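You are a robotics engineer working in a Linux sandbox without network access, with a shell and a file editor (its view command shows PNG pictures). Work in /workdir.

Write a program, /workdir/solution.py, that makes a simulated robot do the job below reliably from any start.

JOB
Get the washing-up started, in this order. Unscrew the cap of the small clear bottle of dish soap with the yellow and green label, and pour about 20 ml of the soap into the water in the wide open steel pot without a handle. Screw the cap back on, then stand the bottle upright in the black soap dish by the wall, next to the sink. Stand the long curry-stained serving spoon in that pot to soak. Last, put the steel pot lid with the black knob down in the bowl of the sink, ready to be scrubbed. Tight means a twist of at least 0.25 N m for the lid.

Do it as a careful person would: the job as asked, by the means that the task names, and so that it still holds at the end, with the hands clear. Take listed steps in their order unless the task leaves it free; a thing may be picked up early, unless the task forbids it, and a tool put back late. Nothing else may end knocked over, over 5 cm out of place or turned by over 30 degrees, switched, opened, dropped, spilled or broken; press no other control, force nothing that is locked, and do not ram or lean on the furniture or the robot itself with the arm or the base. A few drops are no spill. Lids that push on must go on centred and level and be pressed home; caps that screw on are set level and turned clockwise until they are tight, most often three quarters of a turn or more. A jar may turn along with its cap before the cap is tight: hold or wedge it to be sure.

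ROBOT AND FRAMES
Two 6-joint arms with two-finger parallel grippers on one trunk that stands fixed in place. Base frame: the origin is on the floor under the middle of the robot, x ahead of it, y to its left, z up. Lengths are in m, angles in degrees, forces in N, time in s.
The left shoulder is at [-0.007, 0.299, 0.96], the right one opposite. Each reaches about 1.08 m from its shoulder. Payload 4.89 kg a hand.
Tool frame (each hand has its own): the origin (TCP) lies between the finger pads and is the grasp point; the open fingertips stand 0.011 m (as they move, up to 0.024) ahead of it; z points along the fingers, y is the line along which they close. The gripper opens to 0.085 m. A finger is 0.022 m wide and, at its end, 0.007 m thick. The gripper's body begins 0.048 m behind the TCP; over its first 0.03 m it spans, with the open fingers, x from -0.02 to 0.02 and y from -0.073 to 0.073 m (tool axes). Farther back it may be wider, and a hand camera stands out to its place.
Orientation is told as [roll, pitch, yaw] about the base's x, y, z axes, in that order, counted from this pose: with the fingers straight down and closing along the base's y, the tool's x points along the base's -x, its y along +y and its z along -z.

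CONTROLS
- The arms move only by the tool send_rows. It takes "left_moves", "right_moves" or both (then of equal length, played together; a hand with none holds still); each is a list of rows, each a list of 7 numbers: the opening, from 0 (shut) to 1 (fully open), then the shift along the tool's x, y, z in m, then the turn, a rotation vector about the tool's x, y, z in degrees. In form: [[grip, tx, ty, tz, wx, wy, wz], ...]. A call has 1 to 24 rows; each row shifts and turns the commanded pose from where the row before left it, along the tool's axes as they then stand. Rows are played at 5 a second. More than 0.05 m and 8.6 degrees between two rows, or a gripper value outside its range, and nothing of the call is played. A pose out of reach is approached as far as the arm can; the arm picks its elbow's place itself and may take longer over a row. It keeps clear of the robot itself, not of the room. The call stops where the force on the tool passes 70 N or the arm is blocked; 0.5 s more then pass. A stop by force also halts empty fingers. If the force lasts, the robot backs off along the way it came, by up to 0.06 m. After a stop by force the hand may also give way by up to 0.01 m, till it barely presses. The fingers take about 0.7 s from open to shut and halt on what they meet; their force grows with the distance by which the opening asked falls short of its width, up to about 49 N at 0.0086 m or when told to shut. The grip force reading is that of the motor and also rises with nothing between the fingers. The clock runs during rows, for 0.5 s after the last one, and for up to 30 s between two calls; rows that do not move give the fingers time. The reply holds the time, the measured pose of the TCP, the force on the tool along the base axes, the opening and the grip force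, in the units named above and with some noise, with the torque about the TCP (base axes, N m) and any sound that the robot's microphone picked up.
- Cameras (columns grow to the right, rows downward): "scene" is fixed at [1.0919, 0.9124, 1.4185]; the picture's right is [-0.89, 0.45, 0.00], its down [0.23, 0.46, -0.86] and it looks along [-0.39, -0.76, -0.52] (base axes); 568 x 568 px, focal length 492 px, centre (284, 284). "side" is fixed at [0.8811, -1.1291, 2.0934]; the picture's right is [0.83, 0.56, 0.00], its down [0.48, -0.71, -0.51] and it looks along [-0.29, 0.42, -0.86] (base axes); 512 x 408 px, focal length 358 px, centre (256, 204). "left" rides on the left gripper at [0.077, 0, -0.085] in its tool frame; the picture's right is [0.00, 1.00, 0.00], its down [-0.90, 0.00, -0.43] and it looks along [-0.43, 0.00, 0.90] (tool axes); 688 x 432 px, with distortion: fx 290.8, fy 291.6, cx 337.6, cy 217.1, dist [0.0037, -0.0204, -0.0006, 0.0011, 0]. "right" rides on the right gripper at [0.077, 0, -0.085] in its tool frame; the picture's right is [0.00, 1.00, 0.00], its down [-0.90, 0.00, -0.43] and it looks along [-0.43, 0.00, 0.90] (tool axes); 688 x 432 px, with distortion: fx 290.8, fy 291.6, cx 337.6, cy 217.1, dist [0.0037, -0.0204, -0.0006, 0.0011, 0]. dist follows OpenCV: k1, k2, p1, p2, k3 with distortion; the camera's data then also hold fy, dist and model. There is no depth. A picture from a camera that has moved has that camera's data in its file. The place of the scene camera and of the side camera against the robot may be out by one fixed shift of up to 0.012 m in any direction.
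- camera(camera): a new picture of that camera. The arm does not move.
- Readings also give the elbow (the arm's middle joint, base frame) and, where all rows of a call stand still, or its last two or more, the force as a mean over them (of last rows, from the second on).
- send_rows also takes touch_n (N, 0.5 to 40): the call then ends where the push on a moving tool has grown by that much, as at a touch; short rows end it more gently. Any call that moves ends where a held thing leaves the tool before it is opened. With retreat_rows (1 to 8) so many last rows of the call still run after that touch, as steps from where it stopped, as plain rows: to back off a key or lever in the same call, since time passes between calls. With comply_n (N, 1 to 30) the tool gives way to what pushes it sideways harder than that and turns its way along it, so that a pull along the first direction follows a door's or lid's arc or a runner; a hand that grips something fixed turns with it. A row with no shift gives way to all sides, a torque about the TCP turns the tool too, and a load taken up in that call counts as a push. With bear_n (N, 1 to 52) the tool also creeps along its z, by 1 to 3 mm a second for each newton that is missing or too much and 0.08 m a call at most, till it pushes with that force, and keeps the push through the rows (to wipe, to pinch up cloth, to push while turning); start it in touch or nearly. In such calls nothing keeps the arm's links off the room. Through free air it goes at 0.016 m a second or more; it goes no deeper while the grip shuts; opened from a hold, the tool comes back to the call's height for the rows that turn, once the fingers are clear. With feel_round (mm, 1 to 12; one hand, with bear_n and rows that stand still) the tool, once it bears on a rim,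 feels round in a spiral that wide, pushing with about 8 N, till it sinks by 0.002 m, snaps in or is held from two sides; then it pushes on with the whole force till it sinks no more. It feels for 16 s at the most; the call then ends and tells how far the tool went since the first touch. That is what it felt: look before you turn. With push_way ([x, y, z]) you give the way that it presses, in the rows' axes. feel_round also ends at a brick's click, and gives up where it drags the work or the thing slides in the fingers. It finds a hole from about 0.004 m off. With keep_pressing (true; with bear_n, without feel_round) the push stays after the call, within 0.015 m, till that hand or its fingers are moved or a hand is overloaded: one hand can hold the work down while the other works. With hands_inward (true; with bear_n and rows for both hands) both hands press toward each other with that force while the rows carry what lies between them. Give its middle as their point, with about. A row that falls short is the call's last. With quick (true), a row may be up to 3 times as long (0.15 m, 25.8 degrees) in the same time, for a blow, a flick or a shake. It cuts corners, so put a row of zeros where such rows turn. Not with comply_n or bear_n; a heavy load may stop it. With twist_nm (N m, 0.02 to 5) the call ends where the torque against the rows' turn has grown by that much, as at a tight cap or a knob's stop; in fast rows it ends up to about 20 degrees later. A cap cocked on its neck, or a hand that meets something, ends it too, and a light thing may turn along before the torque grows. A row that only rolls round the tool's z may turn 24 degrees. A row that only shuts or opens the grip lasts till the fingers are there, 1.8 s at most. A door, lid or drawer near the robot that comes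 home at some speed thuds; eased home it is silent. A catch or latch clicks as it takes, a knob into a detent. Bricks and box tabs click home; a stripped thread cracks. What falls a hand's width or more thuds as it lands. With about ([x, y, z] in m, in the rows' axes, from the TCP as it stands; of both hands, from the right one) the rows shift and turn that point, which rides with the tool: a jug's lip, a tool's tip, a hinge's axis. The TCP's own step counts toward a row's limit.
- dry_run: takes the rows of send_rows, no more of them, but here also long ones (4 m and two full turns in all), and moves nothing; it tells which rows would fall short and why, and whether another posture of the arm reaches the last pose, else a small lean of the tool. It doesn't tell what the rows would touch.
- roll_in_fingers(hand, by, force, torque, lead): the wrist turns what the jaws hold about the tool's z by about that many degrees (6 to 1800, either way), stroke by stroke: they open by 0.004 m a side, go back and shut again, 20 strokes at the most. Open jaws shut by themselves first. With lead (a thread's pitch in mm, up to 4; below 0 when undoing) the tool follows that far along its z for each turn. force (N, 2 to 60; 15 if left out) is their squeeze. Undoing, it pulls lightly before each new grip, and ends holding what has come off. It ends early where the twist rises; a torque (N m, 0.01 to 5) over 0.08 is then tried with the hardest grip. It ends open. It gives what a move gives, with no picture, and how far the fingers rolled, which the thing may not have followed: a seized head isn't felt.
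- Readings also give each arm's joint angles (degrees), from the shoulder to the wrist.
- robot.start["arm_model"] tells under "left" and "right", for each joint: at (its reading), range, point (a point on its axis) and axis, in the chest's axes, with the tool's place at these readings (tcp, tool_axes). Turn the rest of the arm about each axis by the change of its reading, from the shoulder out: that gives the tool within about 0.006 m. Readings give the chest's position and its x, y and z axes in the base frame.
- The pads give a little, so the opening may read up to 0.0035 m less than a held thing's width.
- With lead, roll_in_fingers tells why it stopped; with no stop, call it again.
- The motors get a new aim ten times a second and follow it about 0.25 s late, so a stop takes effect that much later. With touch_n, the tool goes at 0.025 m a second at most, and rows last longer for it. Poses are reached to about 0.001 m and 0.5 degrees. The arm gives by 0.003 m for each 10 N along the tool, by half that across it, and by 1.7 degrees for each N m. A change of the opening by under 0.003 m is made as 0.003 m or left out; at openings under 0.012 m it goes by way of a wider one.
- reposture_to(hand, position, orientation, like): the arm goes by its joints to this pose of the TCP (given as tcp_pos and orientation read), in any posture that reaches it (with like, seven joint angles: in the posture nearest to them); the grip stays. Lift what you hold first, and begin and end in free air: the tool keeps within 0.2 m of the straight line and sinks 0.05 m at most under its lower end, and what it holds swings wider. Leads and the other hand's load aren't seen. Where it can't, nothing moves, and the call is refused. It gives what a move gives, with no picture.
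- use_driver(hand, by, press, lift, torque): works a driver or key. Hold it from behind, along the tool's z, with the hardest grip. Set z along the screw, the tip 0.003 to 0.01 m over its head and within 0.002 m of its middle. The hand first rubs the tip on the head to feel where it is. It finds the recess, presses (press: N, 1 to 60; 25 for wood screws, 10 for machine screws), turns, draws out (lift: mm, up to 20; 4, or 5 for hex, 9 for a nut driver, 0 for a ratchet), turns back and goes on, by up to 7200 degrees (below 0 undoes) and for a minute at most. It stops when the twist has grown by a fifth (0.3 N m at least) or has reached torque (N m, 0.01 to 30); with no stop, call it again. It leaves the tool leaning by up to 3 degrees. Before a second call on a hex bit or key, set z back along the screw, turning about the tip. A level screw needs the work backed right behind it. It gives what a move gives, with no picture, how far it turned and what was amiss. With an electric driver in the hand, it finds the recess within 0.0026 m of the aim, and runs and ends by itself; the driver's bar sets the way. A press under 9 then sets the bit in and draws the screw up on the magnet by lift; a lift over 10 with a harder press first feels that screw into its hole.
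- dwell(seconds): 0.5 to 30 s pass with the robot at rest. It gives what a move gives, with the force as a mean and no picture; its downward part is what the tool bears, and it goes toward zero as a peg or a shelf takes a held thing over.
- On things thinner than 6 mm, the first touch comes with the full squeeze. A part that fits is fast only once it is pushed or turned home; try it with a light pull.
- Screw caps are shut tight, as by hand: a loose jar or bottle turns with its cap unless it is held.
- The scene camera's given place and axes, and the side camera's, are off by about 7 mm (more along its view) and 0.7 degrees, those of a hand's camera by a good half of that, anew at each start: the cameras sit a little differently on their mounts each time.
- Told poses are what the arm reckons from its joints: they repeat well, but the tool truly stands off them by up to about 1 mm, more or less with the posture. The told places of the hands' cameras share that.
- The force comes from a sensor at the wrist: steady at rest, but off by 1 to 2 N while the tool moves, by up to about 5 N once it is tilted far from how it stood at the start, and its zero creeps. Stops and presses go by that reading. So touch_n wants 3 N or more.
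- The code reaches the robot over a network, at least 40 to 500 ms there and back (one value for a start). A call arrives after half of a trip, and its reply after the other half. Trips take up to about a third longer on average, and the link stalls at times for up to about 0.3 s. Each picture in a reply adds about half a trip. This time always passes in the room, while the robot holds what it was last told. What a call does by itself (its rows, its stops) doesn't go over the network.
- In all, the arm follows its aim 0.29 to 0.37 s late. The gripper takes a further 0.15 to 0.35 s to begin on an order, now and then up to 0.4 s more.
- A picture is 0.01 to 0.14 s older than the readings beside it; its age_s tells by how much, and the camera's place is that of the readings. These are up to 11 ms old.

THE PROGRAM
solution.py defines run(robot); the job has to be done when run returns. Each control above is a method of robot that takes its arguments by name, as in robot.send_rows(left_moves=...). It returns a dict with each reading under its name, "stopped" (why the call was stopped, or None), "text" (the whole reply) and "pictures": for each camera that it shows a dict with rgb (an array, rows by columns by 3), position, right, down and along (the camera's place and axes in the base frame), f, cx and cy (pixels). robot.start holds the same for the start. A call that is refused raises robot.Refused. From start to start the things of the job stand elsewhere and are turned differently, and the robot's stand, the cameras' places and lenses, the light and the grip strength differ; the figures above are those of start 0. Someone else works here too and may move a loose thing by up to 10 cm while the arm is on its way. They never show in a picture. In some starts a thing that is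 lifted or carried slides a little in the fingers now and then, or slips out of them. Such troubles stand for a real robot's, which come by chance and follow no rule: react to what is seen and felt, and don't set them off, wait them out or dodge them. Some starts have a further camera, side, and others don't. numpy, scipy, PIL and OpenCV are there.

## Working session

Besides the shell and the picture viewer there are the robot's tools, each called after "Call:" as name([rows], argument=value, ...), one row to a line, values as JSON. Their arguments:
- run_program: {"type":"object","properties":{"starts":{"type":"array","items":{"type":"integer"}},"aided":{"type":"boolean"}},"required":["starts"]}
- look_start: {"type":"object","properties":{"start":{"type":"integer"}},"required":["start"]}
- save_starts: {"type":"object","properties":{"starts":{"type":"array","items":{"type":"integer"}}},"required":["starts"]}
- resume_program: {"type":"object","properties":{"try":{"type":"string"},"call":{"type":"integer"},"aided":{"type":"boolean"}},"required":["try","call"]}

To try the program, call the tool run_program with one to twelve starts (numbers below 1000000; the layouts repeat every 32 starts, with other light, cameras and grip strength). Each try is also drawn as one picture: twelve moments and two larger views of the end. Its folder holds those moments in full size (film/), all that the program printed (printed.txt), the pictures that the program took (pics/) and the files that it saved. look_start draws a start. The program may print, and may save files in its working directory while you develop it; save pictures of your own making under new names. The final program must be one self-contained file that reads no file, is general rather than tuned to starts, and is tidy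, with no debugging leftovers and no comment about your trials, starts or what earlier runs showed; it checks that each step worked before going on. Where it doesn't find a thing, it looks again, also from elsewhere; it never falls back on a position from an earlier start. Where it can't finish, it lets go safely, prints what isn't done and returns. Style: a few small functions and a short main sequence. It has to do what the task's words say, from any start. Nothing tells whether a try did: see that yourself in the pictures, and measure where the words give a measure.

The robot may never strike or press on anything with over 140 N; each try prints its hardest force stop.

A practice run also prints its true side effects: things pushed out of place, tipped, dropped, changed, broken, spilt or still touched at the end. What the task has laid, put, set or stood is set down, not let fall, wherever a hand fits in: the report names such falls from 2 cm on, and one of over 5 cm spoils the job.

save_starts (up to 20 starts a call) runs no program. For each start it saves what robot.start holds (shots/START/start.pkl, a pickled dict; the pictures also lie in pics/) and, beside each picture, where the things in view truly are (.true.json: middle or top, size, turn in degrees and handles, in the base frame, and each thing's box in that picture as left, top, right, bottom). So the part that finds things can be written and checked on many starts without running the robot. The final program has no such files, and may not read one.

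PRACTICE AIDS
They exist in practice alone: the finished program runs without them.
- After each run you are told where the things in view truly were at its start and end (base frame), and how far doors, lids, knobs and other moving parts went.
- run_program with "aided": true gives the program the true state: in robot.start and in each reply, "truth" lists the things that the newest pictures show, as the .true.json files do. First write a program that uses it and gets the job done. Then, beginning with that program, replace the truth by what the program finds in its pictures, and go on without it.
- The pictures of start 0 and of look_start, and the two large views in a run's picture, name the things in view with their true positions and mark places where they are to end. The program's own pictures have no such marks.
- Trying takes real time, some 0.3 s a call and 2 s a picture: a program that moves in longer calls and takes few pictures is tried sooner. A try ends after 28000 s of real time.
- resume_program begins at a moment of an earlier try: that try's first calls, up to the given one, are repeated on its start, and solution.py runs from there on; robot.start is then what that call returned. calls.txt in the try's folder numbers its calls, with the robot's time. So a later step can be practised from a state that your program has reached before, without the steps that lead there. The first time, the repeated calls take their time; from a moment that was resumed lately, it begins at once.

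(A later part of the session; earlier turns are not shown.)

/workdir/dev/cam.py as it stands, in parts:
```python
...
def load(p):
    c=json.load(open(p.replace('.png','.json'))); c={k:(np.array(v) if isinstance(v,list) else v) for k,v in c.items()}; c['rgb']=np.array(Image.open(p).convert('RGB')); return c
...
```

```bash
cd /workdir; ls; ls dev runs; wc -l dev/*.py
```

```text
dev
pics
runs
shots
solution.py
start0
summ.py
dev:
a1.py
build.sh
cam.py
e1.py
e2.py
e3.py
e4.py
e5.py
kin.py
lib.py
mont.py
rec.py

runs:
003_start0
004_start0
005_start0
006_start0
007_start1
007_start10
007_start13
007_start15
007_start2
007_start3
007_start5
007_start7
008_start0
008_start12
008_start14
008_start17
008_start19
008_start23
008_start26
008_start3
008_start30
008_start5
008_start6
008_start9
  147 dev/a1.py
   20 dev/cam.py
   21 dev/e1.py
   23 dev/e2.py
   27 dev/e3.py
   21 dev/e4.py
   31 dev/e5.py
   66 dev/kin.py
   41 dev/lib.py
   10 dev/mont.py
   28 dev/rec.py
  435 total
```

```bash
cd /workdir; cat dev/a1.py; cat dev/rec.py; cat dev/cam.py; cat dev/mont.py; cat dev/build.sh
```

```text
import numpy as np
from scipy.spatial.transform import Rotation
np.set_printoptions(precision=4,suppress=True,linewidth=170)
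UP = np.array([0., 0., 1.]); DOWN_AXES = np.diag([-1., 1., -1.]); COUNTER=0.85
def rot(v): return Rotation.from_rotvec(v, degrees=True).as_matrix()
def heading(az): return rot(az*UP)[:,0]
def tool(az, dip=90): return rot(az*UP) @ rot([0, dip-90, 0]) @ DOWN_AXES
def at(xy,z): return np.array([xy[0],xy[1],z])
def wrap(a): return (a+180)%360-180
class Trouble(Exception): pass
T={}
class Hand:
    def __init__(s, robot, side, readings):
        s.robot, s.side, s.readings = robot, side, readings; s.opening=1.0
        s.mirror = 1 if side=='left' else -1
        s.shoulder = np.array(robot.start['arm_model'][side]['point'][0])+robot.start['chest position']
    def read(s,n): return np.array(s.readings[f'{s.side}_{n}'])
    @property
    def pos(s): return s.read('tcp_pos')
    @property
    def axes(s): return Rotation.from_euler('xyz', s.read('orientation'), degrees=True).as_matrix() @ DOWN_AXES
    def call(s,name,**k):
        r=getattr(s.robot,name)(**k); s.readings.update(r)
        for t in r.get('truth',[]):
            if 'centre' in t or t['name'] not in T: T[t['name']]=t
        if r['stopped']: print('stop',r.get('clock'),s.side,name,r['stopped'])
        return r
    def send(s,rows,**k):
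        for i in range(0,len(rows),24):
            r=s.call('send_rows',**{s.side+'_moves':[[s.opening,*map(float,x)] for x in rows[i:i+24]]},**k)
            if r['stopped']: break
        if r['stopped'] and 'touch_n' not in k and 'twist_nm' not in k: raise Trouble(r['stopped'])
        return r
    def follow(s,poses,step=0.04,turn=8,**k):
        p0,A=s.pos,s.axes; rows=[]
        for p,R in poses:
            w=Rotation.from_matrix(A.T@R).as_rotvec(degrees=True)
            n=max(1,int(np.ceil(max(np.linalg.norm(p-p0)/step,np.linalg.norm(w)/turn))))
            rows+=[[*((A@rot(w*i/n)).T@(p-p0)/n),*(w/n)] for i in range(n)]; p0,A=p,R
        r=s.send(rows,**k)
        if not r['stopped'] and np.linalg.norm(s.pos-p0)>0.006: print('SHORT',s.side,p0,s.pos)
        return r
    def move(s,p=None,R=None,**k): return s.follow([(s.pos if p is None else p, s.axes if R is None else R)],**k)
    def grip(s,w):
        s.opening=min(1.0,w/0.085); s.send([[0]*6]); return float(s.read('width'))
    def look(s,tag=''):
        r=s.call('camera',camera=s.side); print('PIC',len(s.robot.log),s.side,tag); return r['pictures'][s.side]
    def bearing(s,p):
        d=p[:2]-s.shoulder[:2]; return np.degrees(np.arctan2(d[1],d[0])+s.mirror*np.arcsin(0.134/np.linalg.norm(d)))
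    def stretch(s,p,R):
        w=p-0.242*R[:,2]; side=heading(s.bearing(w)+90); link=np.cross(R[:,2],side)
        return np.linalg.norm(w+0.134*s.mirror*side-0.1*link/np.linalg.norm(link)-s.shoulder)
    def lean(s,R,points):
        side=heading(s.bearing(points[0])+90)
        for a in range(0,70,5):
            A=rot(-a*side)@R
            if all(s.stretch(p,A)<0.795 for p in points): break
        return A
    def lower(s,depth,step=0.002): return s.move(s.pos-depth*UP,step=step,touch_n=3)['stopped']
def tr(n): return np.array(T[n].get('centre',T[n].get('top')))
def rel(h,n):
    t=T[n]; print('  rel',n,h.axes.T@(np.array(t['centre'])-h.pos),'yaw',t['yaw'],'tilt',t.get('tilt'),t.get('foot_top_z'),'w',h.read('width'))
W=np.array([0.71,-0.28,COUNTER]); CAP=COUNTER+0.152
def pour_pose(pot,t):
    k=min(t,90)/90
    return at(pot,0.955+0.11-0.03*k)-[0,0.075,0], rot([-t,0,0])@tool(20*k,30)
def carry(h,b,goal,floor,high):
    az=h.bearing(b); A=h.lean(tool(az),[at(b,CAP+0.07),at(goal,CAP+high+0.01)]); z=A[:,2]
    B=rot(UP*(h.bearing(goal)-az))@A
    h.follow([(at(b,CAP+0.04)-0.05*z,A)]); h.look('cap hover'); b=tr('dish soap bottle')
    h.move(at(b,CAP)-0.008*z,step=0.02); h.look('cap at'); b=tr('dish soap bottle'); h.move(at(b,CAP)-0.008*z)
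    h.grip(0); rel(h,'dish soap bottle')
    g=at(goal,CAP+floor)-0.008*B[:,2]
    h.follow([(h.pos+high*UP,A),(g+(high-floor)*UP,B)],step=0.03); h.look('cap carried'); rel(h,'dish soap bottle')
    h.move(g+0.015*UP,step=0.02); h.lower(0.03); print('set',h.pos-g);rel(h,'dish soap bottle')
    h.grip(0.085); h.move(h.pos+0.04*UP-0.05*h.axes[:,2]); h.look('cap set'); rel(h,'dish soap bottle')
def run(robot):
    rd=dict(robot.start); L,R=Hand(robot,'left',rd),Hand(robot,'right',rd)
    for t in robot.start['truth']: T[t['name']]=t
    L.move(np.array([0.68,0.36,1.2]),tool(0,85)); L.look('survey')
    R.move(np.array([0.70,-0.1,1.25]),tool(10,75)); R.look('survey')
    b=tr('dish soap bottle'); far=lambda h:np.linalg.norm((b-h.shoulder)[:2])
    h=R if far(R)<max(0.96,far(L)) else L
    if h is L: R.move(np.array([0.5,-0.6,1.22]),tool(-20))
    carry(h,b,W,0,0.06)
    L.move(np.array([0.55,0.1,1.15]),tool(0,50))
    b=tr('dish soap bottle')
    R.move(at(b,CAP+0.08),tool(0)); R.look('W hover')
    R.move(at(b,CAP+0.008)); R.look('W at'); R.grip(0); R.move(at(W,CAP+0.012))
    A=tool(0,30); p=W+0.085*UP
    L.follow([(p-0.13*A[:,2]+0.06*UP,A),(p-0.06*A[:,2],A)]); L.look('yaw0')
    d=wrap(-T['dish soap bottle']['yaw']); R.follow([(R.pos,tool(d/2)),(R.pos,tool(np.clip(d,-165,165)))]); L.look('yaw1'); rel(R,'dish soap bottle')
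    R.lower(0.012,0.001); print('set',R.pos)
    L.move(p,step=0.02); L.look('open'); print('body',L.grip(0.03)); L.look('gripped'); rel(L,'dish soap bottle')
    r=R.call('roll_in_fingers',hand='right',by=-900,force=30,lead=-3); print(r['text'].split('\n')[-3:],R.pos); R.opening=0.0
    c0=R.pos; R.move(c0+0.03*UP,step=0.01); R.look('cap off'); rel(R,'lid');rel(L,'dish soap bottle'); L.look('level0')
    az=np.degrees(np.arctan2(-R.axes[1,0],-R.axes[0,0]))
    R.follow([(c0+0.08*UP,R.axes),(c0+0.12*UP+[-0.03,-0.05,0],tool(az/2)),(c0+0.15*UP+[-0.05,-0.12,0],tool(0))]); 
    L.look('level0b')
    R.move(np.array([0.62,-0.42,1.3]),tool(30,60))
    pot=tr('rice pot')
    L.follow([(p+0.13*UP,A),pour_pose(pot,0)],step=0.03)
    R.move(at(pot,1.26)+[-0.03,-0.25,0],tool(80,70)); R.look('pot'); print('pot moved',tr('rice pot')-pot); pot=tr('rice pot'); rel(L,'dish soap bottle');rel(R,'lid')
    L.move(*pour_pose(pot,0)); L.look('level1')
    L.follow([pour_pose(pot,t) for t in np.linspace(0,99,15)[1:]]); L.call('dwell',seconds=4); R.look('pouring'); rel(L,'dish soap bottle')
    L.follow([pour_pose(pot,t) for t in np.linspace(99,0,15)[1:]]); L.look('level2'); rel(L,'dish soap bottle')
    R.move(np.array([0.62,-0.42,1.3]),tool(30,60))
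    L.follow([(p+0.13*UP,A),(p+0.012*UP,A)],step=0.03); L.lower(0.024,0.0015); print('set',L.pos-p); L.look('level3'); rel(L,'dish soap bottle')
    L.grip(0.055); L.move(p); L.call('dwell',seconds=15); L.look('level4'); L.grip(0.03); rel(L,'dish soap bottle')
    R.move(c0+0.04*UP,tool(0)); R.look('neck'); rel(R,'lid')
    off=tr('dish soap bottle')-tr('lid'); R.move(R.pos+off*[1,1,0]-0.02*UP); R.look('neck near')
    R.lower(0.035,0.0015); print('cap on',R.pos-c0,R.read('wrist_force')); rel(R,'lid'); R.look('cap on')
    r=R.call('roll_in_fingers',hand='right',by=900,force=20,lead=3,torque=0.4); print(r['text'].split('\n')[-3:],R.pos); rel(R,'lid');rel(L,'dish soap bottle')
    R.grip(0.045); az=np.degrees(np.arctan2(-R.axes[1,0],-R.axes[0,0])); R.follow([(R.pos,tool(az/2)),(R.pos,tool(0))]); R.grip(0); t0=R.read('torque')
    r=R.send([[0,0,0,0,0,2]]*15,twist_nm=0.3); print('twist',R.read('torque')-t0,R.read('orientation'),R.read('wrist_force'));rel(R,'lid')
    R.grip(0.085); R.move(R.pos+0.07*UP); L.grip(0.085); L.move(p-0.06*A[:,2]); L.look('capped'); L.follow([(p-0.13*A[:,2]+0.08*UP,A),(np.array([0.6,0.2,1.2]),tool(0,70))])
    R.follow([(np.array([0.65,-0.5,1.2]),tool(-20)),(np.array([0.5,-1.08,1.15]),tool(-70,75))]); R.look('dish')
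    goal=tr('scrub pad')+[-0.085,0.015,0] if 'scrub pad' in T else tr('black soap dish')+[-0.04,0.005,0]
    R.move(np.array([0.65,-0.5,1.2]),tool(-20))
    carry(R,tr('dish soap bottle'),goal,0.004,0.08)
    R.move(np.array([0.55,-0.85,1.2]),tool(-50))
    # spoon
    L.move(np.array([0.68,0.36,1.2]),tool(0,85)); L.look('survey2')
    def spoon():
        s=T['serving spoon']; g=np.array(s['centre'])-0.028*heading(s['yaw']); a=L.bearing(g); return g,a+np.clip(wrap(s['yaw']-a),-165,165)
    g,az=spoon(); A=L.lean(tool(az),[at(g,1.0)])
    L.follow([(at(g,1.12),tool(az/2)),(at(g,1.0),A)]); L.look('spoon hover'); g,az=spoon(); A=L.lean(tool(az),[at(g,1.0)])
    L.opening=0.55; L.move(at(g,0.905),A); L.look('spoon near'); g,az=spoon(); L.move(at(g,0.89)); print(L.move(at(g,0.876),step=0.004,touch_n=5)['stopped'])
    print('spoon w',L.grip(0)); rel(L,'serving spoon'); L.move(at(g,1.03),step=0.03); L.look('spoon held'); rel(L,'serving spoon')
    pot=tr('rice pot'); a=L.bearing(pot); psi=a+(100 if az>a else -100); e=heading(psi); B=tool(psi,90+38); d=np.cos(np.radians(38))*e-np.sin(np.radians(38))*UP
    tip=at(pot,0.858)+0.055*e; P=tip-0.162*d-0.018*B[:,2]
    L.follow([(at(g,1.09),tool((az+psi)/2)),(at(P,1.1),tool(psi))],step=0.03); L.look('spoon over pot'); rel(L,'serving spoon')
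    L.follow([(P+0.07*UP,B),(P+0.015*UP,B)],step=0.02); L.look('spoon in'); L.lower(0.03); print('spoon set',L.pos-P); rel(L,'serving spoon')
    piv=L.pos+0.018*B[:,2]+0.162*d; ax=heading(psi+90); P=L.pos
    L.follow([(piv+rot(-k*ax)@(P-piv),rot(-k*ax)@B) for k in range(1,12)],touch_n=3); print('rim',L.pos,L.read('orientation')); rel(L,'serving spoon')
    L.grip(0.035); L.move(L.pos-0.07*L.axes[:,2],step=0.02); L.look('spoon left'); rel(L,'serving spoon')
    L.opening=1.0; L.follow([(at(pot,1.15)+[-0.05,0.05,0],tool(psi/2)),(np.array([0.66,0.3,1.2]),tool(0,85))]); L.look('spoon end')
    # lid
    R.move(np.array([0.16,-0.92,1.22]),tool(-90,85)); R.look('sink'); sink=tr('sink')+[0,0.012,0]
    R.move(np.array([0.6,-0.88,1.2]),tool(-50)); R.look('lid survey'); c=tr('pot lid')
    A=R.lean(tool(R.bearing(c)),[at(c,0.99)]); z=A[:,2]
    R.move(at(c,0.899)-0.08*z,A); R.look('lid hover'); c=tr('pot lid')
    R.move(at(c,0.899)-0.01*z,step=0.02); R.look('lid at'); c=tr('pot lid'); R.move(at(c,0.899)-0.01*z); print('knob',R.grip(0)); rel(R,'pot lid')
    B=rot(UP*(R.bearing(sink)-R.bearing(c)))@A; P=at(sink,0.729)-0.01*B[:,2]
    R.follow([(R.pos+0.07*UP,A),(P+0.24*UP,B)],step=0.03); R.look('lid carried'); rel(R,'pot lid')
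    R.move(P+0.02*UP,step=0.03); R.lower(0.04); print('lid set',R.pos-P); rel(R,'pot lid')
    R.grip(0.085); R.move(R.pos+0.15*UP); R.look('lid end'); R.move(R.pos+[0.1,0.15,0.2])


# ---- development recorder (not part of the final program)
import pickle as _pickle, time as _time, sys as _sys, traceback as _tb
class _Rec:
    def __init__(s, robot):
        s._r = robot; s.start = robot.start; s.Refused = robot.Refused; s.log = []
    def __getattr__(s, name):
        def f(**k):
            r = getattr(s._r, name)(**k)
            fr = _sys._getframe(1); st = []
            while fr and len(st) < 8: st.append(fr.f_code.co_name); fr = fr.f_back
            e = {a: b for a, b in r.items() if a != 'pictures'}
            e.update(call=name, args=k, stack=st, wall=_time.time()); s.log.append(e); return r
        return f
_run = run
def run(robot):
    rec = _Rec(robot); out = _sys.stdout
    class Tee:
        def write(s, t):
            open('log.txt', 'a').write(t)
            if t.startswith('!') or 'Not done' in t: out.write(t + '\n')
        def flush(s): pass
    _sys.stdout = Tee()
    try: _run(rec)
    except Exception: print('!' + _tb.format_exc()[-600:])
    finally:
        _sys.stdout = out; _pickle.dump(rec.log, open('log.pkl', 'wb'))
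import numpy as np, cv2, json, pickle
from PIL import Image
np.set_printoptions(precision=4,suppress=True,linewidth=170)
def load(p):
    c=json.load(open(p.replace('.png','.json'))); c={k:(np.array(v) if isinstance(v,list) else v) for k,v in c.items()}; c['rgb']=np.array(Image.open(p).convert('RGB')); return c
def K(c): return np.array([[c['f'],0,c['cx']],[0,c.get('fy',c['f']),c['cy']],[0,0,1.]])
def ray(c,u,v):
    x,y=cv2.undistortPoints(np.array([[[u,v]]],float),K(c),np.array(c.get('dist',np.zeros(5)),float))[0,0]
    d=x*c['right']+y*c['down']+c['along']; return d/np.linalg.norm(d)
def hit(c,u,v,ax,val):
    d=ray(c,u,v); return c['position']+d*(val-c['position'][ax])/d[ax]
def proj(c,P):
    P=np.asarray(P,float); q=(P-c['position'])@np.array([c['right'],c['down'],c['along']]).T
    x,y=q[...,0]/q[...,2],q[...,1]/q[...,2]; k1,k2,p1,p2,k3=c.get('dist',np.zeros(5)); r=x*x+y*y; s=1+k1*r+k2*r*r+k3*r**3
    return np.stack([c['f']*(x*s+2*p1*x*y+p2*(r+2*x*x))+c['cx'],c.get('fy',c['f'])*(y*s+p1*(r+2*y*y)+2*p2*x*y)+c['cy']],-1)
def tri(*obs):
    A=np.zeros((3,3));b=np.zeros(3)
    for c,u,v in obs:
        d=ray(c,u,v);Pm=np.eye(3)-np.outer(d,d);A+=Pm;b+=Pm@c['position']
    return np.linalg.solve(A,b)
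import sys,glob
from PIL import Image
def mont(ims,out,c=3,scale=1.0):
    ims=[Image.open(i) if isinstance(i,str) else (i if isinstance(i,Image.Image) else Image.fromarray(i)) for i in ims]
    w=int(max(i.width for i in ims)*scale);h=int(max(i.height for i in ims)*scale)
    M=Image.new('RGB',(w*min(c,len(ims)),h*((len(ims)+c-1)//c)))
    for k,i in enumerate(ims): M.paste(i.resize((int(i.width*scale),int(i.height*scale)),Image.LANCZOS),(k%c*w,k//c*h))
    M.save(out)
if __name__=='__main__':
    mont(sys.argv[3:],'/tmp/m.png',int(sys.argv[1]),float(sys.argv[2]))
#!/bin/bash
cd /workdir/dev; cat "$@" > /workdir/solution.py
```

```bash
cd /workdir; cat runs/008_start0/log.txt; ls runs/008_start0; nproc; free -g
```

```text
PIC 2 left survey
PIC 4 right survey
PIC 6 right cap hover
PIC 8 right cap at
  rel dish soap bottle [ 0.0003 -0.0006  0.0808] yaw 21.0 tilt 1 [0.85, 1.01] w 0.0289
PIC 12 right cap carried
  rel dish soap bottle [-0.0004 -0.0001  0.0801] yaw -2.0 tilt 0 [0.908, 1.069] w 0.0289
stop 22.4 right send_rows stopped in row 10 (right hand): the force on the tool changed by as much as was asked; the commanded pose now lies on the row's line, as far along as the tool got
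set [-0.0012  0.0004  0.0006]
  rel dish soap bottle [-0.0002 -0.0004  0.0806] yaw -2.0 tilt 0 [0.85, 1.01] w 0.0289
PIC 17 right cap set
  rel dish soap bottle [-0.0002  0.      0.1708] yaw -2.0 tilt 0 [0.85, 1.01] w 0.0847
PIC 20 right W hover
PIC 22 right W at
PIC 26 left yaw0
PIC 28 left yaw1
  rel dish soap bottle [-0.0007 -0.0001  0.0795] yaw 0.0 tilt 0 [0.854, 1.014] w 0.0283
stop 42.7 right send_rows stopped in row 8 (right hand): the force on the tool changed by as much as was asked; the commanded pose now lies on the row's line, as far along as the tool got
set [ 0.7101 -0.2799  1.0097]
PIC 31 left open
body 0.0405
PIC 33 left gripped
  rel dish soap bottle [0.0035 0.0003 0.0037] yaw 0.0 tilt 0 [0.85, 1.01] w 0.0405
stop 80.1 right roll_in_fingers it has come off its thread and is still held
['fingers rolled: -331.0', 'strokes: 4', 'stopped: it has come off its thread and is still held'] [ 0.7103 -0.2797  1.0181]
PIC 36 right cap off
  rel lid [0.0011 0.     0.0074] yaw -21.0 tilt 0 [1.03, 1.052] w 0.0283
  rel dish soap bottle [0.0039 0.0001 0.0039] yaw 0.0 tilt 0 [0.85, 1.01] w 0.0405
PIC 37 left level0
PIC 39 left level0b
SHORT right [0.77 0.   1.26] [ 0.761  -0.0244  1.2609]
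PIC 43 right pot
pot moved [0. 0. 0.]
  rel dish soap bottle [ 0.0032 -0.0001  0.0032] yaw 1.0 tilt 0 [0.979, 1.14] w 0.0405
  rel lid [ 0.0009 -0.0006  0.007 ] yaw -103.0 tilt 21 [1.238, 1.269] w 0.0283
PIC 45 left level1
PIC 48 right pouring
  rel dish soap bottle [0.0043 0.0002 0.0028] yaw -4.0 tilt 99 [0.992, 1.079] w 0.0405
PIC 50 left level2
  rel dish soap bottle [0.0041 0.0002 0.0034] yaw 6.0 tilt 1 [0.98, 1.141] w 0.0405
stop 126.3 left send_rows stopped in row 11 (left hand): the force on the tool changed by as much as was asked; the commanded pose now lies on the row's line, as far along as the tool got
set [0.0001 0.0009 0.0001]
PIC 54 left level3
  rel dish soap bottle [0.0036 0.0001 0.0019] yaw 8.0 tilt 2 [0.85, 1.011] w 0.0401
PIC 58 left level4
  rel dish soap bottle [ 0.0035 -0.0001  0.0048] yaw 9.0 tilt 0 [0.85, 1.01] w 0.0401
PIC 61 right neck
  rel lid [ 0.0002 -0.0005  0.0073] yaw -180.0 tilt 0 [1.04, 1.062] w 0.0283
PIC 63 right neck near
stop 157.1 right send_rows stopped in row 20 (right hand): the force on the tool changed by as much as was asked; the commanded pose now lies on the row's line, as far along as the tool got
cap on [ 0.0017  0.0003 -0.0053] [ 0.3 -0.3  1.1]
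  rel lid [ 0.     -0.0006  0.0068] yaw -180.0 tilt 0 [0.994, 1.017] w 0.0283
PIC 65 right cap on
stop 184.9 right roll_in_fingers the twist at the wrist rose to the torque asked for
['fingers rolled: 252.0', 'strokes: 4', 'stopped: the twist at the wrist rose to the torque asked for'] [ 0.7121 -0.2797  1.0111]
  rel lid [-0.0002 -0.0003  0.0081] yaw -87.0 tilt 0 [0.992, 1.014] w 0.0424
  rel dish soap bottle [ 0.0034 -0.0002  0.005 ] yaw 9.0 tilt 0 [0.85, 1.01] w 0.0401
stop 192.2 right send_rows stopped in row 3 (right hand): the torque grew by the amount asked; the commanded pose is now the measured one
twist [-0.05 -0.03 -0.29] [-0.1 -0.1 -2. ] [0.3 1.  0.7]
  rel lid [-0.0001 -0.0006  0.0082] yaw -89.0 tilt 0 [0.992, 1.014] w 0.0289
PIC 75 left capped
PIC 78 right dish
PIC 81 right cap hover
PIC 83 right cap at
  rel dish soap bottle [ 0.0369 -0.0002  0.0697] yaw 8.0 tilt 0 [0.85, 1.01] w 0.0289
PIC 88 right cap carried
  rel dish soap bottle [ 0.0366 -0.0009  0.0708] yaw -60.0 tilt 0 [0.931, 1.092] w 0.0289
stop 235.6 right send_rows stopped in row 11 (right hand): the force on the tool changed by as much as was asked; the commanded pose now lies on the row's line, as far along as the tool got
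set [ 0.0003 -0.0005  0.0002]
  rel dish soap bottle [ 0.0368 -0.0008  0.0701] yaw -60.0 tilt 0 [0.854, 1.014] w 0.0289
PIC 93 right cap set
  rel dish soap bottle [ 0.0564 -0.001   0.154 ] yaw -61.0 tilt 0 [0.854, 1.014] w 0.0851
PIC 96 left survey2
PIC 98 left spoon hover
PIC 100 left spoon near
None
spoon w 0.0131
  rel serving spoon [-0.0283 -0.0005  0.015 ] yaw 56.0 tilt 0 [0.85, 0.872] w 0.0131
PIC 105 left spoon held
  rel serving spoon [-0.0287 -0.      0.0148] yaw 56.0 tilt 0 [1.003, 1.026] w 0.0131
PIC 107 left spoon over pot
  rel serving spoon [-0.028  -0.0004  0.0162] yaw 97.0 tilt 1 [1.072, 1.095] w 0.0131
PIC 109 left spoon in
spoon set [ 0.0003  0.0005 -0.0152]
  rel serving spoon [-0.0278  0.0003  0.0136] yaw 97.0 tilt 35 [0.843, 1.015] w 0.0131
stop 268.9 left send_rows stopped in row 3 (left hand): the force on the tool changed by as much as was asked; the commanded pose now lies on the row's line, as far along as the tool got
rim [0.8082 0.1875 0.9547] [ 0.  37.  97.3]
  rel serving spoon [-0.0284  0.0003  0.0133] yaw 97.0 tilt 34 [0.842, 1.012] w 0.0131
PIC 114 left spoon left
  rel serving spoon [-0.0275 -0.001   0.0835] yaw 98.0 tilt 34 [0.841, 1.013] w 0.0355
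PIC 116 left spoon end
PIC 118 right sink
PIC 120 right lid survey
PIC 122 right lid hover
PIC 124 right lid at
knob 0.0388
  rel pot lid [ 0.0021 -0.0013  0.0307] yaw -83.0 tilt 0 [0.85, 0.906] w 0.0388
PIC 128 right lid carried
  rel pot lid [ 0.0019 -0.0007  0.0305] yaw -131.0 tilt 0 [0.919, 0.976] w 0.0388
stop 306.5 right send_rows stopped in row 14 (right hand): the force on the tool changed by as much as was asked; the commanded pose now lies on the row's line, as far along as the tool got
lid set [ 0.     -0.0008 -0.0005]
  rel pot lid [ 0.0024 -0.0011  0.0304] yaw -131.0 tilt 0 [0.68, 0.736] w 0.0388
PIC 133 right lid end
calls.txt
film
film.png
log.pkl
log.txt
pics
printed.txt
solution.py
2
               total        used        free      shared  buff/cache   available
Mem:               3           0           3           0           0           3
Swap:              0           0           0
```

```bash
cd /workdir; for s in 3 5 6 9 12 14 17 19 23 26 30; do echo "== $s"; grep -E "SHORT|pot moved|^twist|fingers rolled|^cap on|left the tool|spoon set|^knob|spoon w|^body" runs/008_start$s/log.txt | cut -c1-150; done
```

```text
== 3
body 0.0403
['fingers rolled: -391.0', 'strokes: 4', 'stopped: it has come off its thread and is still held'] [ 0.7102 -0.2804  1.0187]
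pot moved [0. 0. 0.]
cap on [0.0014 0.0012 0.0107] [-0.9 -1.   1.4]
['fingers rolled: 406.0', 'strokes: 5', 'stopped: the twist at the wrist rose to the torque asked for'] [ 0.711  -0.2806  1.0245]
twist [-0.05  0.07 -0.27] [-0.2  0.2 -1.7] [-0.9  0.3  0.3]
spoon w 0.0125
spoon set [-0.0006  0.0002 -0.0137]
knob 0.0388
== 5
body 0.0403
['fingers rolled: -280.0', 'strokes: 3', 'stopped: it has come off its thread and is still held'] [ 0.7104 -0.2797  1.0188]
pot moved [0. 0. 0.]
cap on [ 0.0017 -0.0023 -0.0054] [ 1.2 -0.3  0.6]
['fingers rolled: 256.0', 'strokes: 4', 'stopped: the twist at the wrist rose to the torque asked for'] [ 0.7117 -0.2826  1.0109]
twist [-0.11  0.   -0.13] [ 0.1  0.  -1.3] [-0.2  0.6  0.2]
spoon w 0.0132
spoon set [-0.0003 -0.0006 -0.0141]
knob 0.0389
== 6
body 0.0404
['fingers rolled: -420.0', 'strokes: 4', 'stopped: it has come off its thread and is still held'] [ 0.7106 -0.2809  1.0192]
SHORT right [ 0.801 -0.08   1.26 ] [ 0.7882 -0.1002  1.2614]
pot moved [0. 0. 0.]
cap on [ 0.0016  0.0004 -0.0058] [-0.9 -0.2 -0.7]
['fingers rolled: 251.0', 'strokes: 4', 'stopped: the twist at the wrist rose to the torque asked for'] [ 0.7119 -0.2806  1.0107]
twist [ 0.06 -0.03 -0.23] [-0.1  0.  -1.4] [-0.3 -0.1 -0.4]
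spoon w 0.0132
stop 277.8 left send_rows stopped in row 6 (left hand): the held thing left the tool; the commanded pose is now the measured one
<run_path>.Trouble: stopped in row 6 (left hand): the held thing left the tool; the commanded pose is now the measured one
== 9
body 0.0408
['fingers rolled: -291.0', 'strokes: 4', 'stopped: it has come off its thread and is still held'] [ 0.7111 -0.2802  1.0181]
pot moved [0. 0. 0.]
cap on [0.0006 0.0003 0.01  ] [-0.3  0.3  1.1]
['fingers rolled: 400.0', 'strokes: 5', 'stopped: the twist at the wrist rose to the torque asked for'] [ 0.7102 -0.2805  1.0249]
twist [ 0.1  -0.01 -0.22] [ 0.1 -0.2 -1.5] [ 0.5 -0.4  0.2]
spoon w 0.0132
spoon set [-0.0004  0.0005 -0.0151]
knob 0.0385
== 12
body 0.0405
['fingers rolled: -311.0', 'strokes: 4', 'stopped: it has come off its thread and is still held'] [ 0.7123 -0.2808  1.0187]
pot moved [0. 0. 0.]
cap on [-0.0011 -0.0008 -0.0049] [-0.3  0.1  2. ]
['fingers rolled: 252.0', 'strokes: 4', 'stopped: the twist at the wrist rose to the torque asked for'] [ 0.7114 -0.282   1.0114]
twist [-0.06 -0.07 -0.16] [ 0.2  0.1 -1.4] [0.1 0.5 1. ]
spoon w 0.0128
spoon set [ 0.0015  0.0004 -0.0156]
knob 0.0387
== 14
body 0.0404
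['fingers rolled: -351.0', 'strokes: 4', 'stopped: it has come off its thread and is still held'] [ 0.7091 -0.2802  1.0192]
pot moved [0. 0. 0.]
cap on [ 0.002  -0.0003 -0.0064] [0.5 0.3 0.2]
['fingers rolled: 253.0', 'strokes: 4', 'stopped: the twist at the wrist rose to the torque asked for'] [ 0.7101 -0.2817  1.0101]
twist [-0.01 -0.08 -0.29] [ 0.   0.  -1.4] [ 0.2  1.1 -0.2]
spoon w 0.0132
spoon set [-0.0002 -0.0005 -0.0153]
knob 0.0388
== 17
body 0.0405
['fingers rolled: -271.0', 'strokes: 4', 'stopped: it has come off its thread and is still held'] [ 0.71   -0.2805  1.0183]
pot moved [0. 0. 0.]
cap on [ 0.0013  0.0003 -0.0049] [-0.3  0.4 -0.6]
['fingers rolled: 254.0', 'strokes: 4', 'stopped: the twist at the wrist rose to the torque asked for'] [ 0.7121 -0.2808  1.011 ]
twist [-0.07 -0.05 -0.24] [-0.1  0.1 -1.5] [0.  0.8 0. ]
spoon w 0.0131
spoon set [ 0.0007  0.     -0.0146]
knob 0.0384
== 19
body 0.04
['fingers rolled: -311.0', 'strokes: 3', 'stopped: it has come off its thread and is still held'] [ 0.7102 -0.2799  1.0187]
pot moved [0. 0. 0.]
cap on [ 0.002   0.0001 -0.0053] [0.5 0.1 1.3]
['fingers rolled: 255.0', 'strokes: 4', 'stopped: the twist at the wrist rose to the torque asked for'] [ 0.7124 -0.2801  1.0112]
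twist [ 0.06  0.05 -0.24] [ 0.1  0.  -1.7] [-0.3  0.5  0.2]
spoon w 0.0132
spoon set [-0.0002  0.0005 -0.0145]
knob 0.0385
stop 266.4 right send_rows stopped in row 4 (right hand): the held thing left the tool; the commanded pose is now the measured one
<run_path>.Trouble: stopped in row 4 (right hand): the held thing left the tool; the commanded pose is now the measured one
== 23
body 0.0403
['fingers rolled: -301.0', 'strokes: 4', 'stopped: it has come off its thread and is still held'] [ 0.7122 -0.28    1.0183]
pot moved [0. 0. 0.]
cap on [-0.0011  0.0002 -0.0091] [ 0.1 -1.7 -0.2]
['fingers rolled: 254.0', 'strokes: 4', 'stopped: the twist at the wrist rose to the torque asked for'] [ 0.7106 -0.2812  1.0074]
twist [ 0.03 -0.05 -0.3 ] [ 0.1  0.1 -1.6] [ 0.3  0.8 -0.2]
spoon w 0.013
spoon set [ 0.0007 -0.0001 -0.0161]
knob 0.0389
== 26
body 0.0403
['fingers rolled: -421.0', 'strokes: 4', 'stopped: it has come off its thread and is still held'] [ 0.7104 -0.2794  1.0196]
SHORT right [ 0.834 -0.115  1.26 ] [ 0.8075 -0.1513  1.2626]
pot moved [0. 0. 0.]
cap on [-0.0014 -0.0011 -0.0088] [-0.5  1.   1.6]
['fingers rolled: 254.0', 'strokes: 4', 'stopped: the twist at the wrist rose to the torque asked for'] [ 0.709  -0.2804  1.0082]
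twist [-0.05  0.04 -0.32] [-0.1  0.1 -2. ] [0.6 0.7 0.2]
spoon w 0.0127
SHORT left [0.8635 0.0734 1.1   ] [0.8506 0.1491 1.0969]
spoon set [0.0007 0.0007 0.0139]
knob 0.0387
== 30
body 0.04
['fingers rolled: -291.0', 'strokes: 4', 'stopped: it has come off its thread and is still held'] [ 0.7108 -0.2803  1.0179]
pot moved [0. 0. 0.]
cap on [-0.0005  0.     -0.005 ] [1.  0.2 0.4]
['fingers rolled: 252.0', 'strokes: 4', 'stopped: the twist at the wrist rose to the torque asked for'] [ 0.7108 -0.28    1.0103]
twist [ 0.02 -0.21 -0.23] [ 0.   0.2 -1.8] [-0.3  0.3 -0.1]
spoon w 0.0023
spoon set [ 0.0005 -0.0001 -0.0143]
knob 0.038
```

```bash
cd /workdir; cat > /tmp/ev.py <<'E'
import pickle,numpy as np,sys,glob
np.set_printoptions(precision=3,suppress=True,linewidth=170)
for d in sorted(glob.glob('runs/008_*')):
    L=pickle.load(open(d+'/log.pkl','rb')); last={}
    print('==',d)
    for i,e in enumerate(L):
        for t in e.get('truth',[]):
            if 'centre' not in t: continue
            n=t['name']; c=np.array(t['centre'])
            if n in last:
                dist=np.linalg.norm(c-last[n]); near=min(np.linalg.norm(np.array(e[s+'_tcp_pos'])-c) for s in('left','right'))
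                if dist>0.004 and (near>0.12 or n not in ('dish soap bottle','lid','serving spoon','pot lid')): print(i+1,n,c-last[n],'near %.2f'%near,e['stack'][1:4])
            last[n]=c
E
python3 /tmp/ev.py | grep -v " lid \[" | head -60
```

```text
== runs/008_start0Traceback (most recent call last):
  File "/tmp/ev.py", line 11, in <module>
    dist=np.linalg.norm(c-last[n]); near=min(np.linalg.norm(np.array(e[s+'_tcp_pos'])-c) for s in('left','right'))
                                         ~~~^^^^^^^^^^^^^^^^^^^^^^^^^^^^^^^^^^^^^^^^^^^^^^^^^^^^^^^^^^^^^^^^^^^^^^
  File "/tmp/ev.py", line 11, in <genexpr>
    dist=np.linalg.norm(c-last[n]); near=min(np.linalg.norm(np.array(e[s+'_tcp_pos'])-c) for s in('left','right'))
                                                                     ~^^^^^^^^^^^^^^
KeyError: 'left_tcp_pos'
```

```bash
cd /workdir; cat > /tmp/ev.py <<'E'
import pickle,numpy as np,sys,glob
np.set_printoptions(precision=3,suppress=True,linewidth=170)
for d in sorted(glob.glob('runs/008_*')):
    L=pickle.load(open(d+'/log.pkl','rb')); last={}; rd={}
    print('==',d)
    for i,e in enumerate(L):
        rd.update(e)
        for t in e.get('truth',[]):
            if 'centre' not in t: continue
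            n=t['name']; c=np.array(t['centre'])
            if n in last and n!='lid':
                dist=np.linalg.norm(c-last[n]); near=min(np.linalg.norm(np.array(rd.get(s+'_tcp_pos',[9,9,9]))-c) for s in('left','right'))
                if dist>0.004 and (near>0.12 or n not in ('dish soap bottle','lid','serving spoon','pot lid')): print(i+1,n,c-last[n],'near %.2f'%near,e['stack'][1:4])
            last[n]=c
E
python3 /tmp/ev.py | head -60; for s in 3 9 23 30; do echo == $s; grep -B3 -A8 "^cap on" runs/008_start$s/log.txt | cut -c1-140; done; grep -A14 "^spoon w" runs/008_start30/log.txt | cut -c1-140
```

```text
== runs/008_start0
== runs/008_start12
== runs/008_start14
== runs/008_start17
== runs/008_start19
== runs/008_start23
== runs/008_start26
== runs/008_start3
== runs/008_start30
== runs/008_start5
== runs/008_start6
104 serving spoon [ 0.012 -0.021  0.   ] near 0.16 ['send', 'follow', 'move']
== runs/008_start9
== 3
  rel lid [ 0.0004 -0.0001  0.0077] yaw -115.0 tilt 1 [1.038, 1.061] w 0.0293
PIC 63 right neck near
stop 148.1 right send_rows stopped in row 9 (right hand): the force on the tool changed by as much as was asked; the commanded pose now lies
cap on [0.0014 0.0012 0.0107] [-0.9 -1.   1.4]
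  rel lid [-0.0004  0.0002  0.0084] yaw -115.0 tilt 1 [1.01, 1.033] w 0.0293
PIC 65 right cap on
stop 186.1 right roll_in_fingers the twist at the wrist rose to the torque asked for
['fingers rolled: 406.0', 'strokes: 5', 'stopped: the twist at the wrist rose to the torque asked for'] [ 0.711  -0.2806  1.0245]
  rel lid [-0.      0.0007  0.0215] yaw -130.0 tilt 0 [0.992, 1.014] w 0.0429
  rel dish soap bottle [ 0.0039 -0.0007  0.0033] yaw -1.0 tilt 0 [0.85, 1.01] w 0.0407
stop 191.7 right send_rows stopped in row 3 (right hand): the torque grew by the amount asked; the commanded pose is now the measured one
twist [-0.05  0.07 -0.27] [-0.2  0.2 -1.7] [-0.9  0.3  0.3]
== 9
  rel lid [ 0.0002 -0.0003  0.0071] yaw 138.0 tilt 1 [1.04, 1.062] w 0.0288
PIC 63 right neck near
stop 146.2 right send_rows stopped in row 10 (right hand): the force on the tool changed by as much as was asked; the commanded pose now lie
cap on [0.0006 0.0003 0.01  ] [-0.3  0.3  1.1]
  rel lid [ 0.0007 -0.0001  0.0071] yaw 138.0 tilt 1 [1.01, 1.032] w 0.0288
PIC 65 right cap on
stop 185.6 right roll_in_fingers the twist at the wrist rose to the torque asked for
['fingers rolled: 400.0', 'strokes: 5', 'stopped: the twist at the wrist rose to the torque asked for'] [ 0.7102 -0.2805  1.0249]
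  rel lid [ 0.0013 -0.0007  0.0219] yaw 75.0 tilt 0 [0.992, 1.014] w 0.0428
  rel dish soap bottle [ 0.0052 -0.0011  0.0019] yaw -11.0 tilt 0 [0.85, 1.01] w 0.04
stop 192.0 right send_rows stopped in row 3 (right hand): the torque grew by the amount asked; the commanded pose is now the measured one
twist [ 0.1  -0.01 -0.22] [ 0.1 -0.2 -1.5] [ 0.5 -0.4  0.2]
== 23
  rel lid [-0.0005 -0.      0.0035] yaw 153.0 tilt 1 [1.043, 1.065] w 0.0284
PIC 63 right neck near
stop 139.9 right send_rows stopped in row 21 (right hand): the force on the tool changed by as much as was asked; the commanded pose now lie
cap on [-0.0011  0.0002 -0.0091] [ 0.1 -1.7 -0.2]
  rel lid [-0.0009 -0.0002  0.0032] yaw 153.0 tilt 0 [0.994, 1.017] w 0.0284
PIC 65 right cap on
stop 168.2 right roll_in_fingers the twist at the wrist rose to the torque asked for
['fingers rolled: 254.0', 'strokes: 4', 'stopped: the twist at the wrist rose to the torque asked for'] [ 0.7106 -0.2812  1.0074]
  rel lid [ 0.0006 -0.0002  0.0044] yaw -123.0 tilt 0 [0.992, 1.014] w 0.0425
  rel dish soap bottle [0.0048 0.0001 0.0016] yaw -8.0 tilt 0 [0.85, 1.01] w 0.04
stop 174.2 right send_rows stopped in row 3 (right hand): the torque grew by the amount asked; the commanded pose is now the measured one
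twist [ 0.03 -0.05 -0.3 ] [ 0.1  0.1 -1.6] [ 0.3  0.8 -0.2]
== 30
  rel lid [-0.0004 -0.0005  0.0073] yaw 145.0 tilt 0 [1.04, 1.062] w 0.0289
PIC 63 right neck near
stop 159.8 right send_rows stopped in row 20 (right hand): the force on the tool changed by as much as was asked; the commanded pose now lie
cap on [-0.0005  0.     -0.005 ] [1.  0.2 0.4]
  rel lid [-0.0007  0.0003  0.0069] yaw 145.0 tilt 0 [0.995, 1.017] w 0.0289
PIC 65 right cap on
stop 188.3 right roll_in_fingers the twist at the wrist rose to the torque asked for
['fingers rolled: 252.0', 'strokes: 4', 'stopped: the twist at the wrist rose to the torque asked for'] [ 0.7108 -0.28    1.0103]
  rel lid [ 0.0006 -0.0005  0.0073] yaw -127.0 tilt 0 [0.992, 1.014] w 0.0437
  rel dish soap bottle [ 0.0047 -0.0004  0.0029] yaw -4.0 tilt 0 [0.85, 1.01] w 0.04
stop 195.6 right send_rows stopped in row 3 (right hand): the torque grew by the amount asked; the commanded pose is now the measured one
twist [ 0.02 -0.21 -0.23] [ 0.   0.2 -1.8] [-0.3  0.3 -0.1]
spoon w 0.0023
  rel serving spoon [-0.0269  0.0049  0.0069] yaw -168.0 tilt 90 [0.83, 0.911] w 0.0023
PIC 105 left spoon held
  rel serving spoon [-0.0265  0.0052  0.0067] yaw -169.0 tilt 90 [0.982, 1.062] w 0.0023
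PIC 108 left spoon over pot
  rel serving spoon [-0.0263  0.0051  0.0064] yaw 90.0 tilt 90 [1.053, 1.132] w 0.0023
PIC 110 left spoon in
spoon set [ 0.0005 -0.0001 -0.0143]
  rel serving spoon [-0.027   0.0046  0.0065] yaw 91.0 tilt 95 [0.839, 1.033] w 0.0023
stop 285.1 left send_rows stopped in row 4 (left hand): the force on the tool changed by as much as was asked; the commanded pose now lies o
rim [ 0.7349 -0.022   0.9544] [ 0.1 35.8 80.7]
  rel serving spoon [-0.0267  0.0048  0.0072] yaw 91.0 tilt 95 [0.84, 1.027] w 0.0023
PIC 115 left spoon left
  rel serving spoon [-0.0317  0.0067  0.0838] yaw 97.0 tilt 33 [0.842, 1.008] w 0.0348
PIC 117 left spoon end
```

```bash
cd /workdir; cat > /tmp/ev2.py <<'E'
import pickle,numpy as np,sys,glob,json
np.set_printoptions(precision=3,suppress=True,linewidth=170)
for d in sorted(glob.glob('runs/008_*')):
    s=d.split('start')[1]; L=pickle.load(open(d+'/log.pkl','rb')); st={}
    for f in glob.glob(f'shots/{s}/pics/*.true.json'):
        j=json.load(open(f)); j=j['things'] if isinstance(j,dict) else j
        for t in j:
            if 'centre' in t: st[t['name']]=np.array(t['centre'])
    seen=set()
    for i,e in enumerate(L):
        for t in e.get('truth',[]):
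            if 'centre' in t and t['name'] not in seen:
                seen.add(t['name'])
                if t['name'] in st and np.linalg.norm(st[t['name']]-t['centre'])>.003: print(s,i+1,t['name'],t['centre']-st[t['name']])
E
python3 /tmp/ev2.py; ls shots/3 shots/3/pics; cat runs/008_start3/printed.txt | head -30
```

```text
shots/3:
pics
start.pkl

shots/3/pics:
000_left.json
000_left.png
000_left.true.json
000_right.json
000_right.png
000_right.true.json
000_scene.json
000_scene.png
000_scene.true.json
000_side.json
000_side.png
000_side.true.json
```

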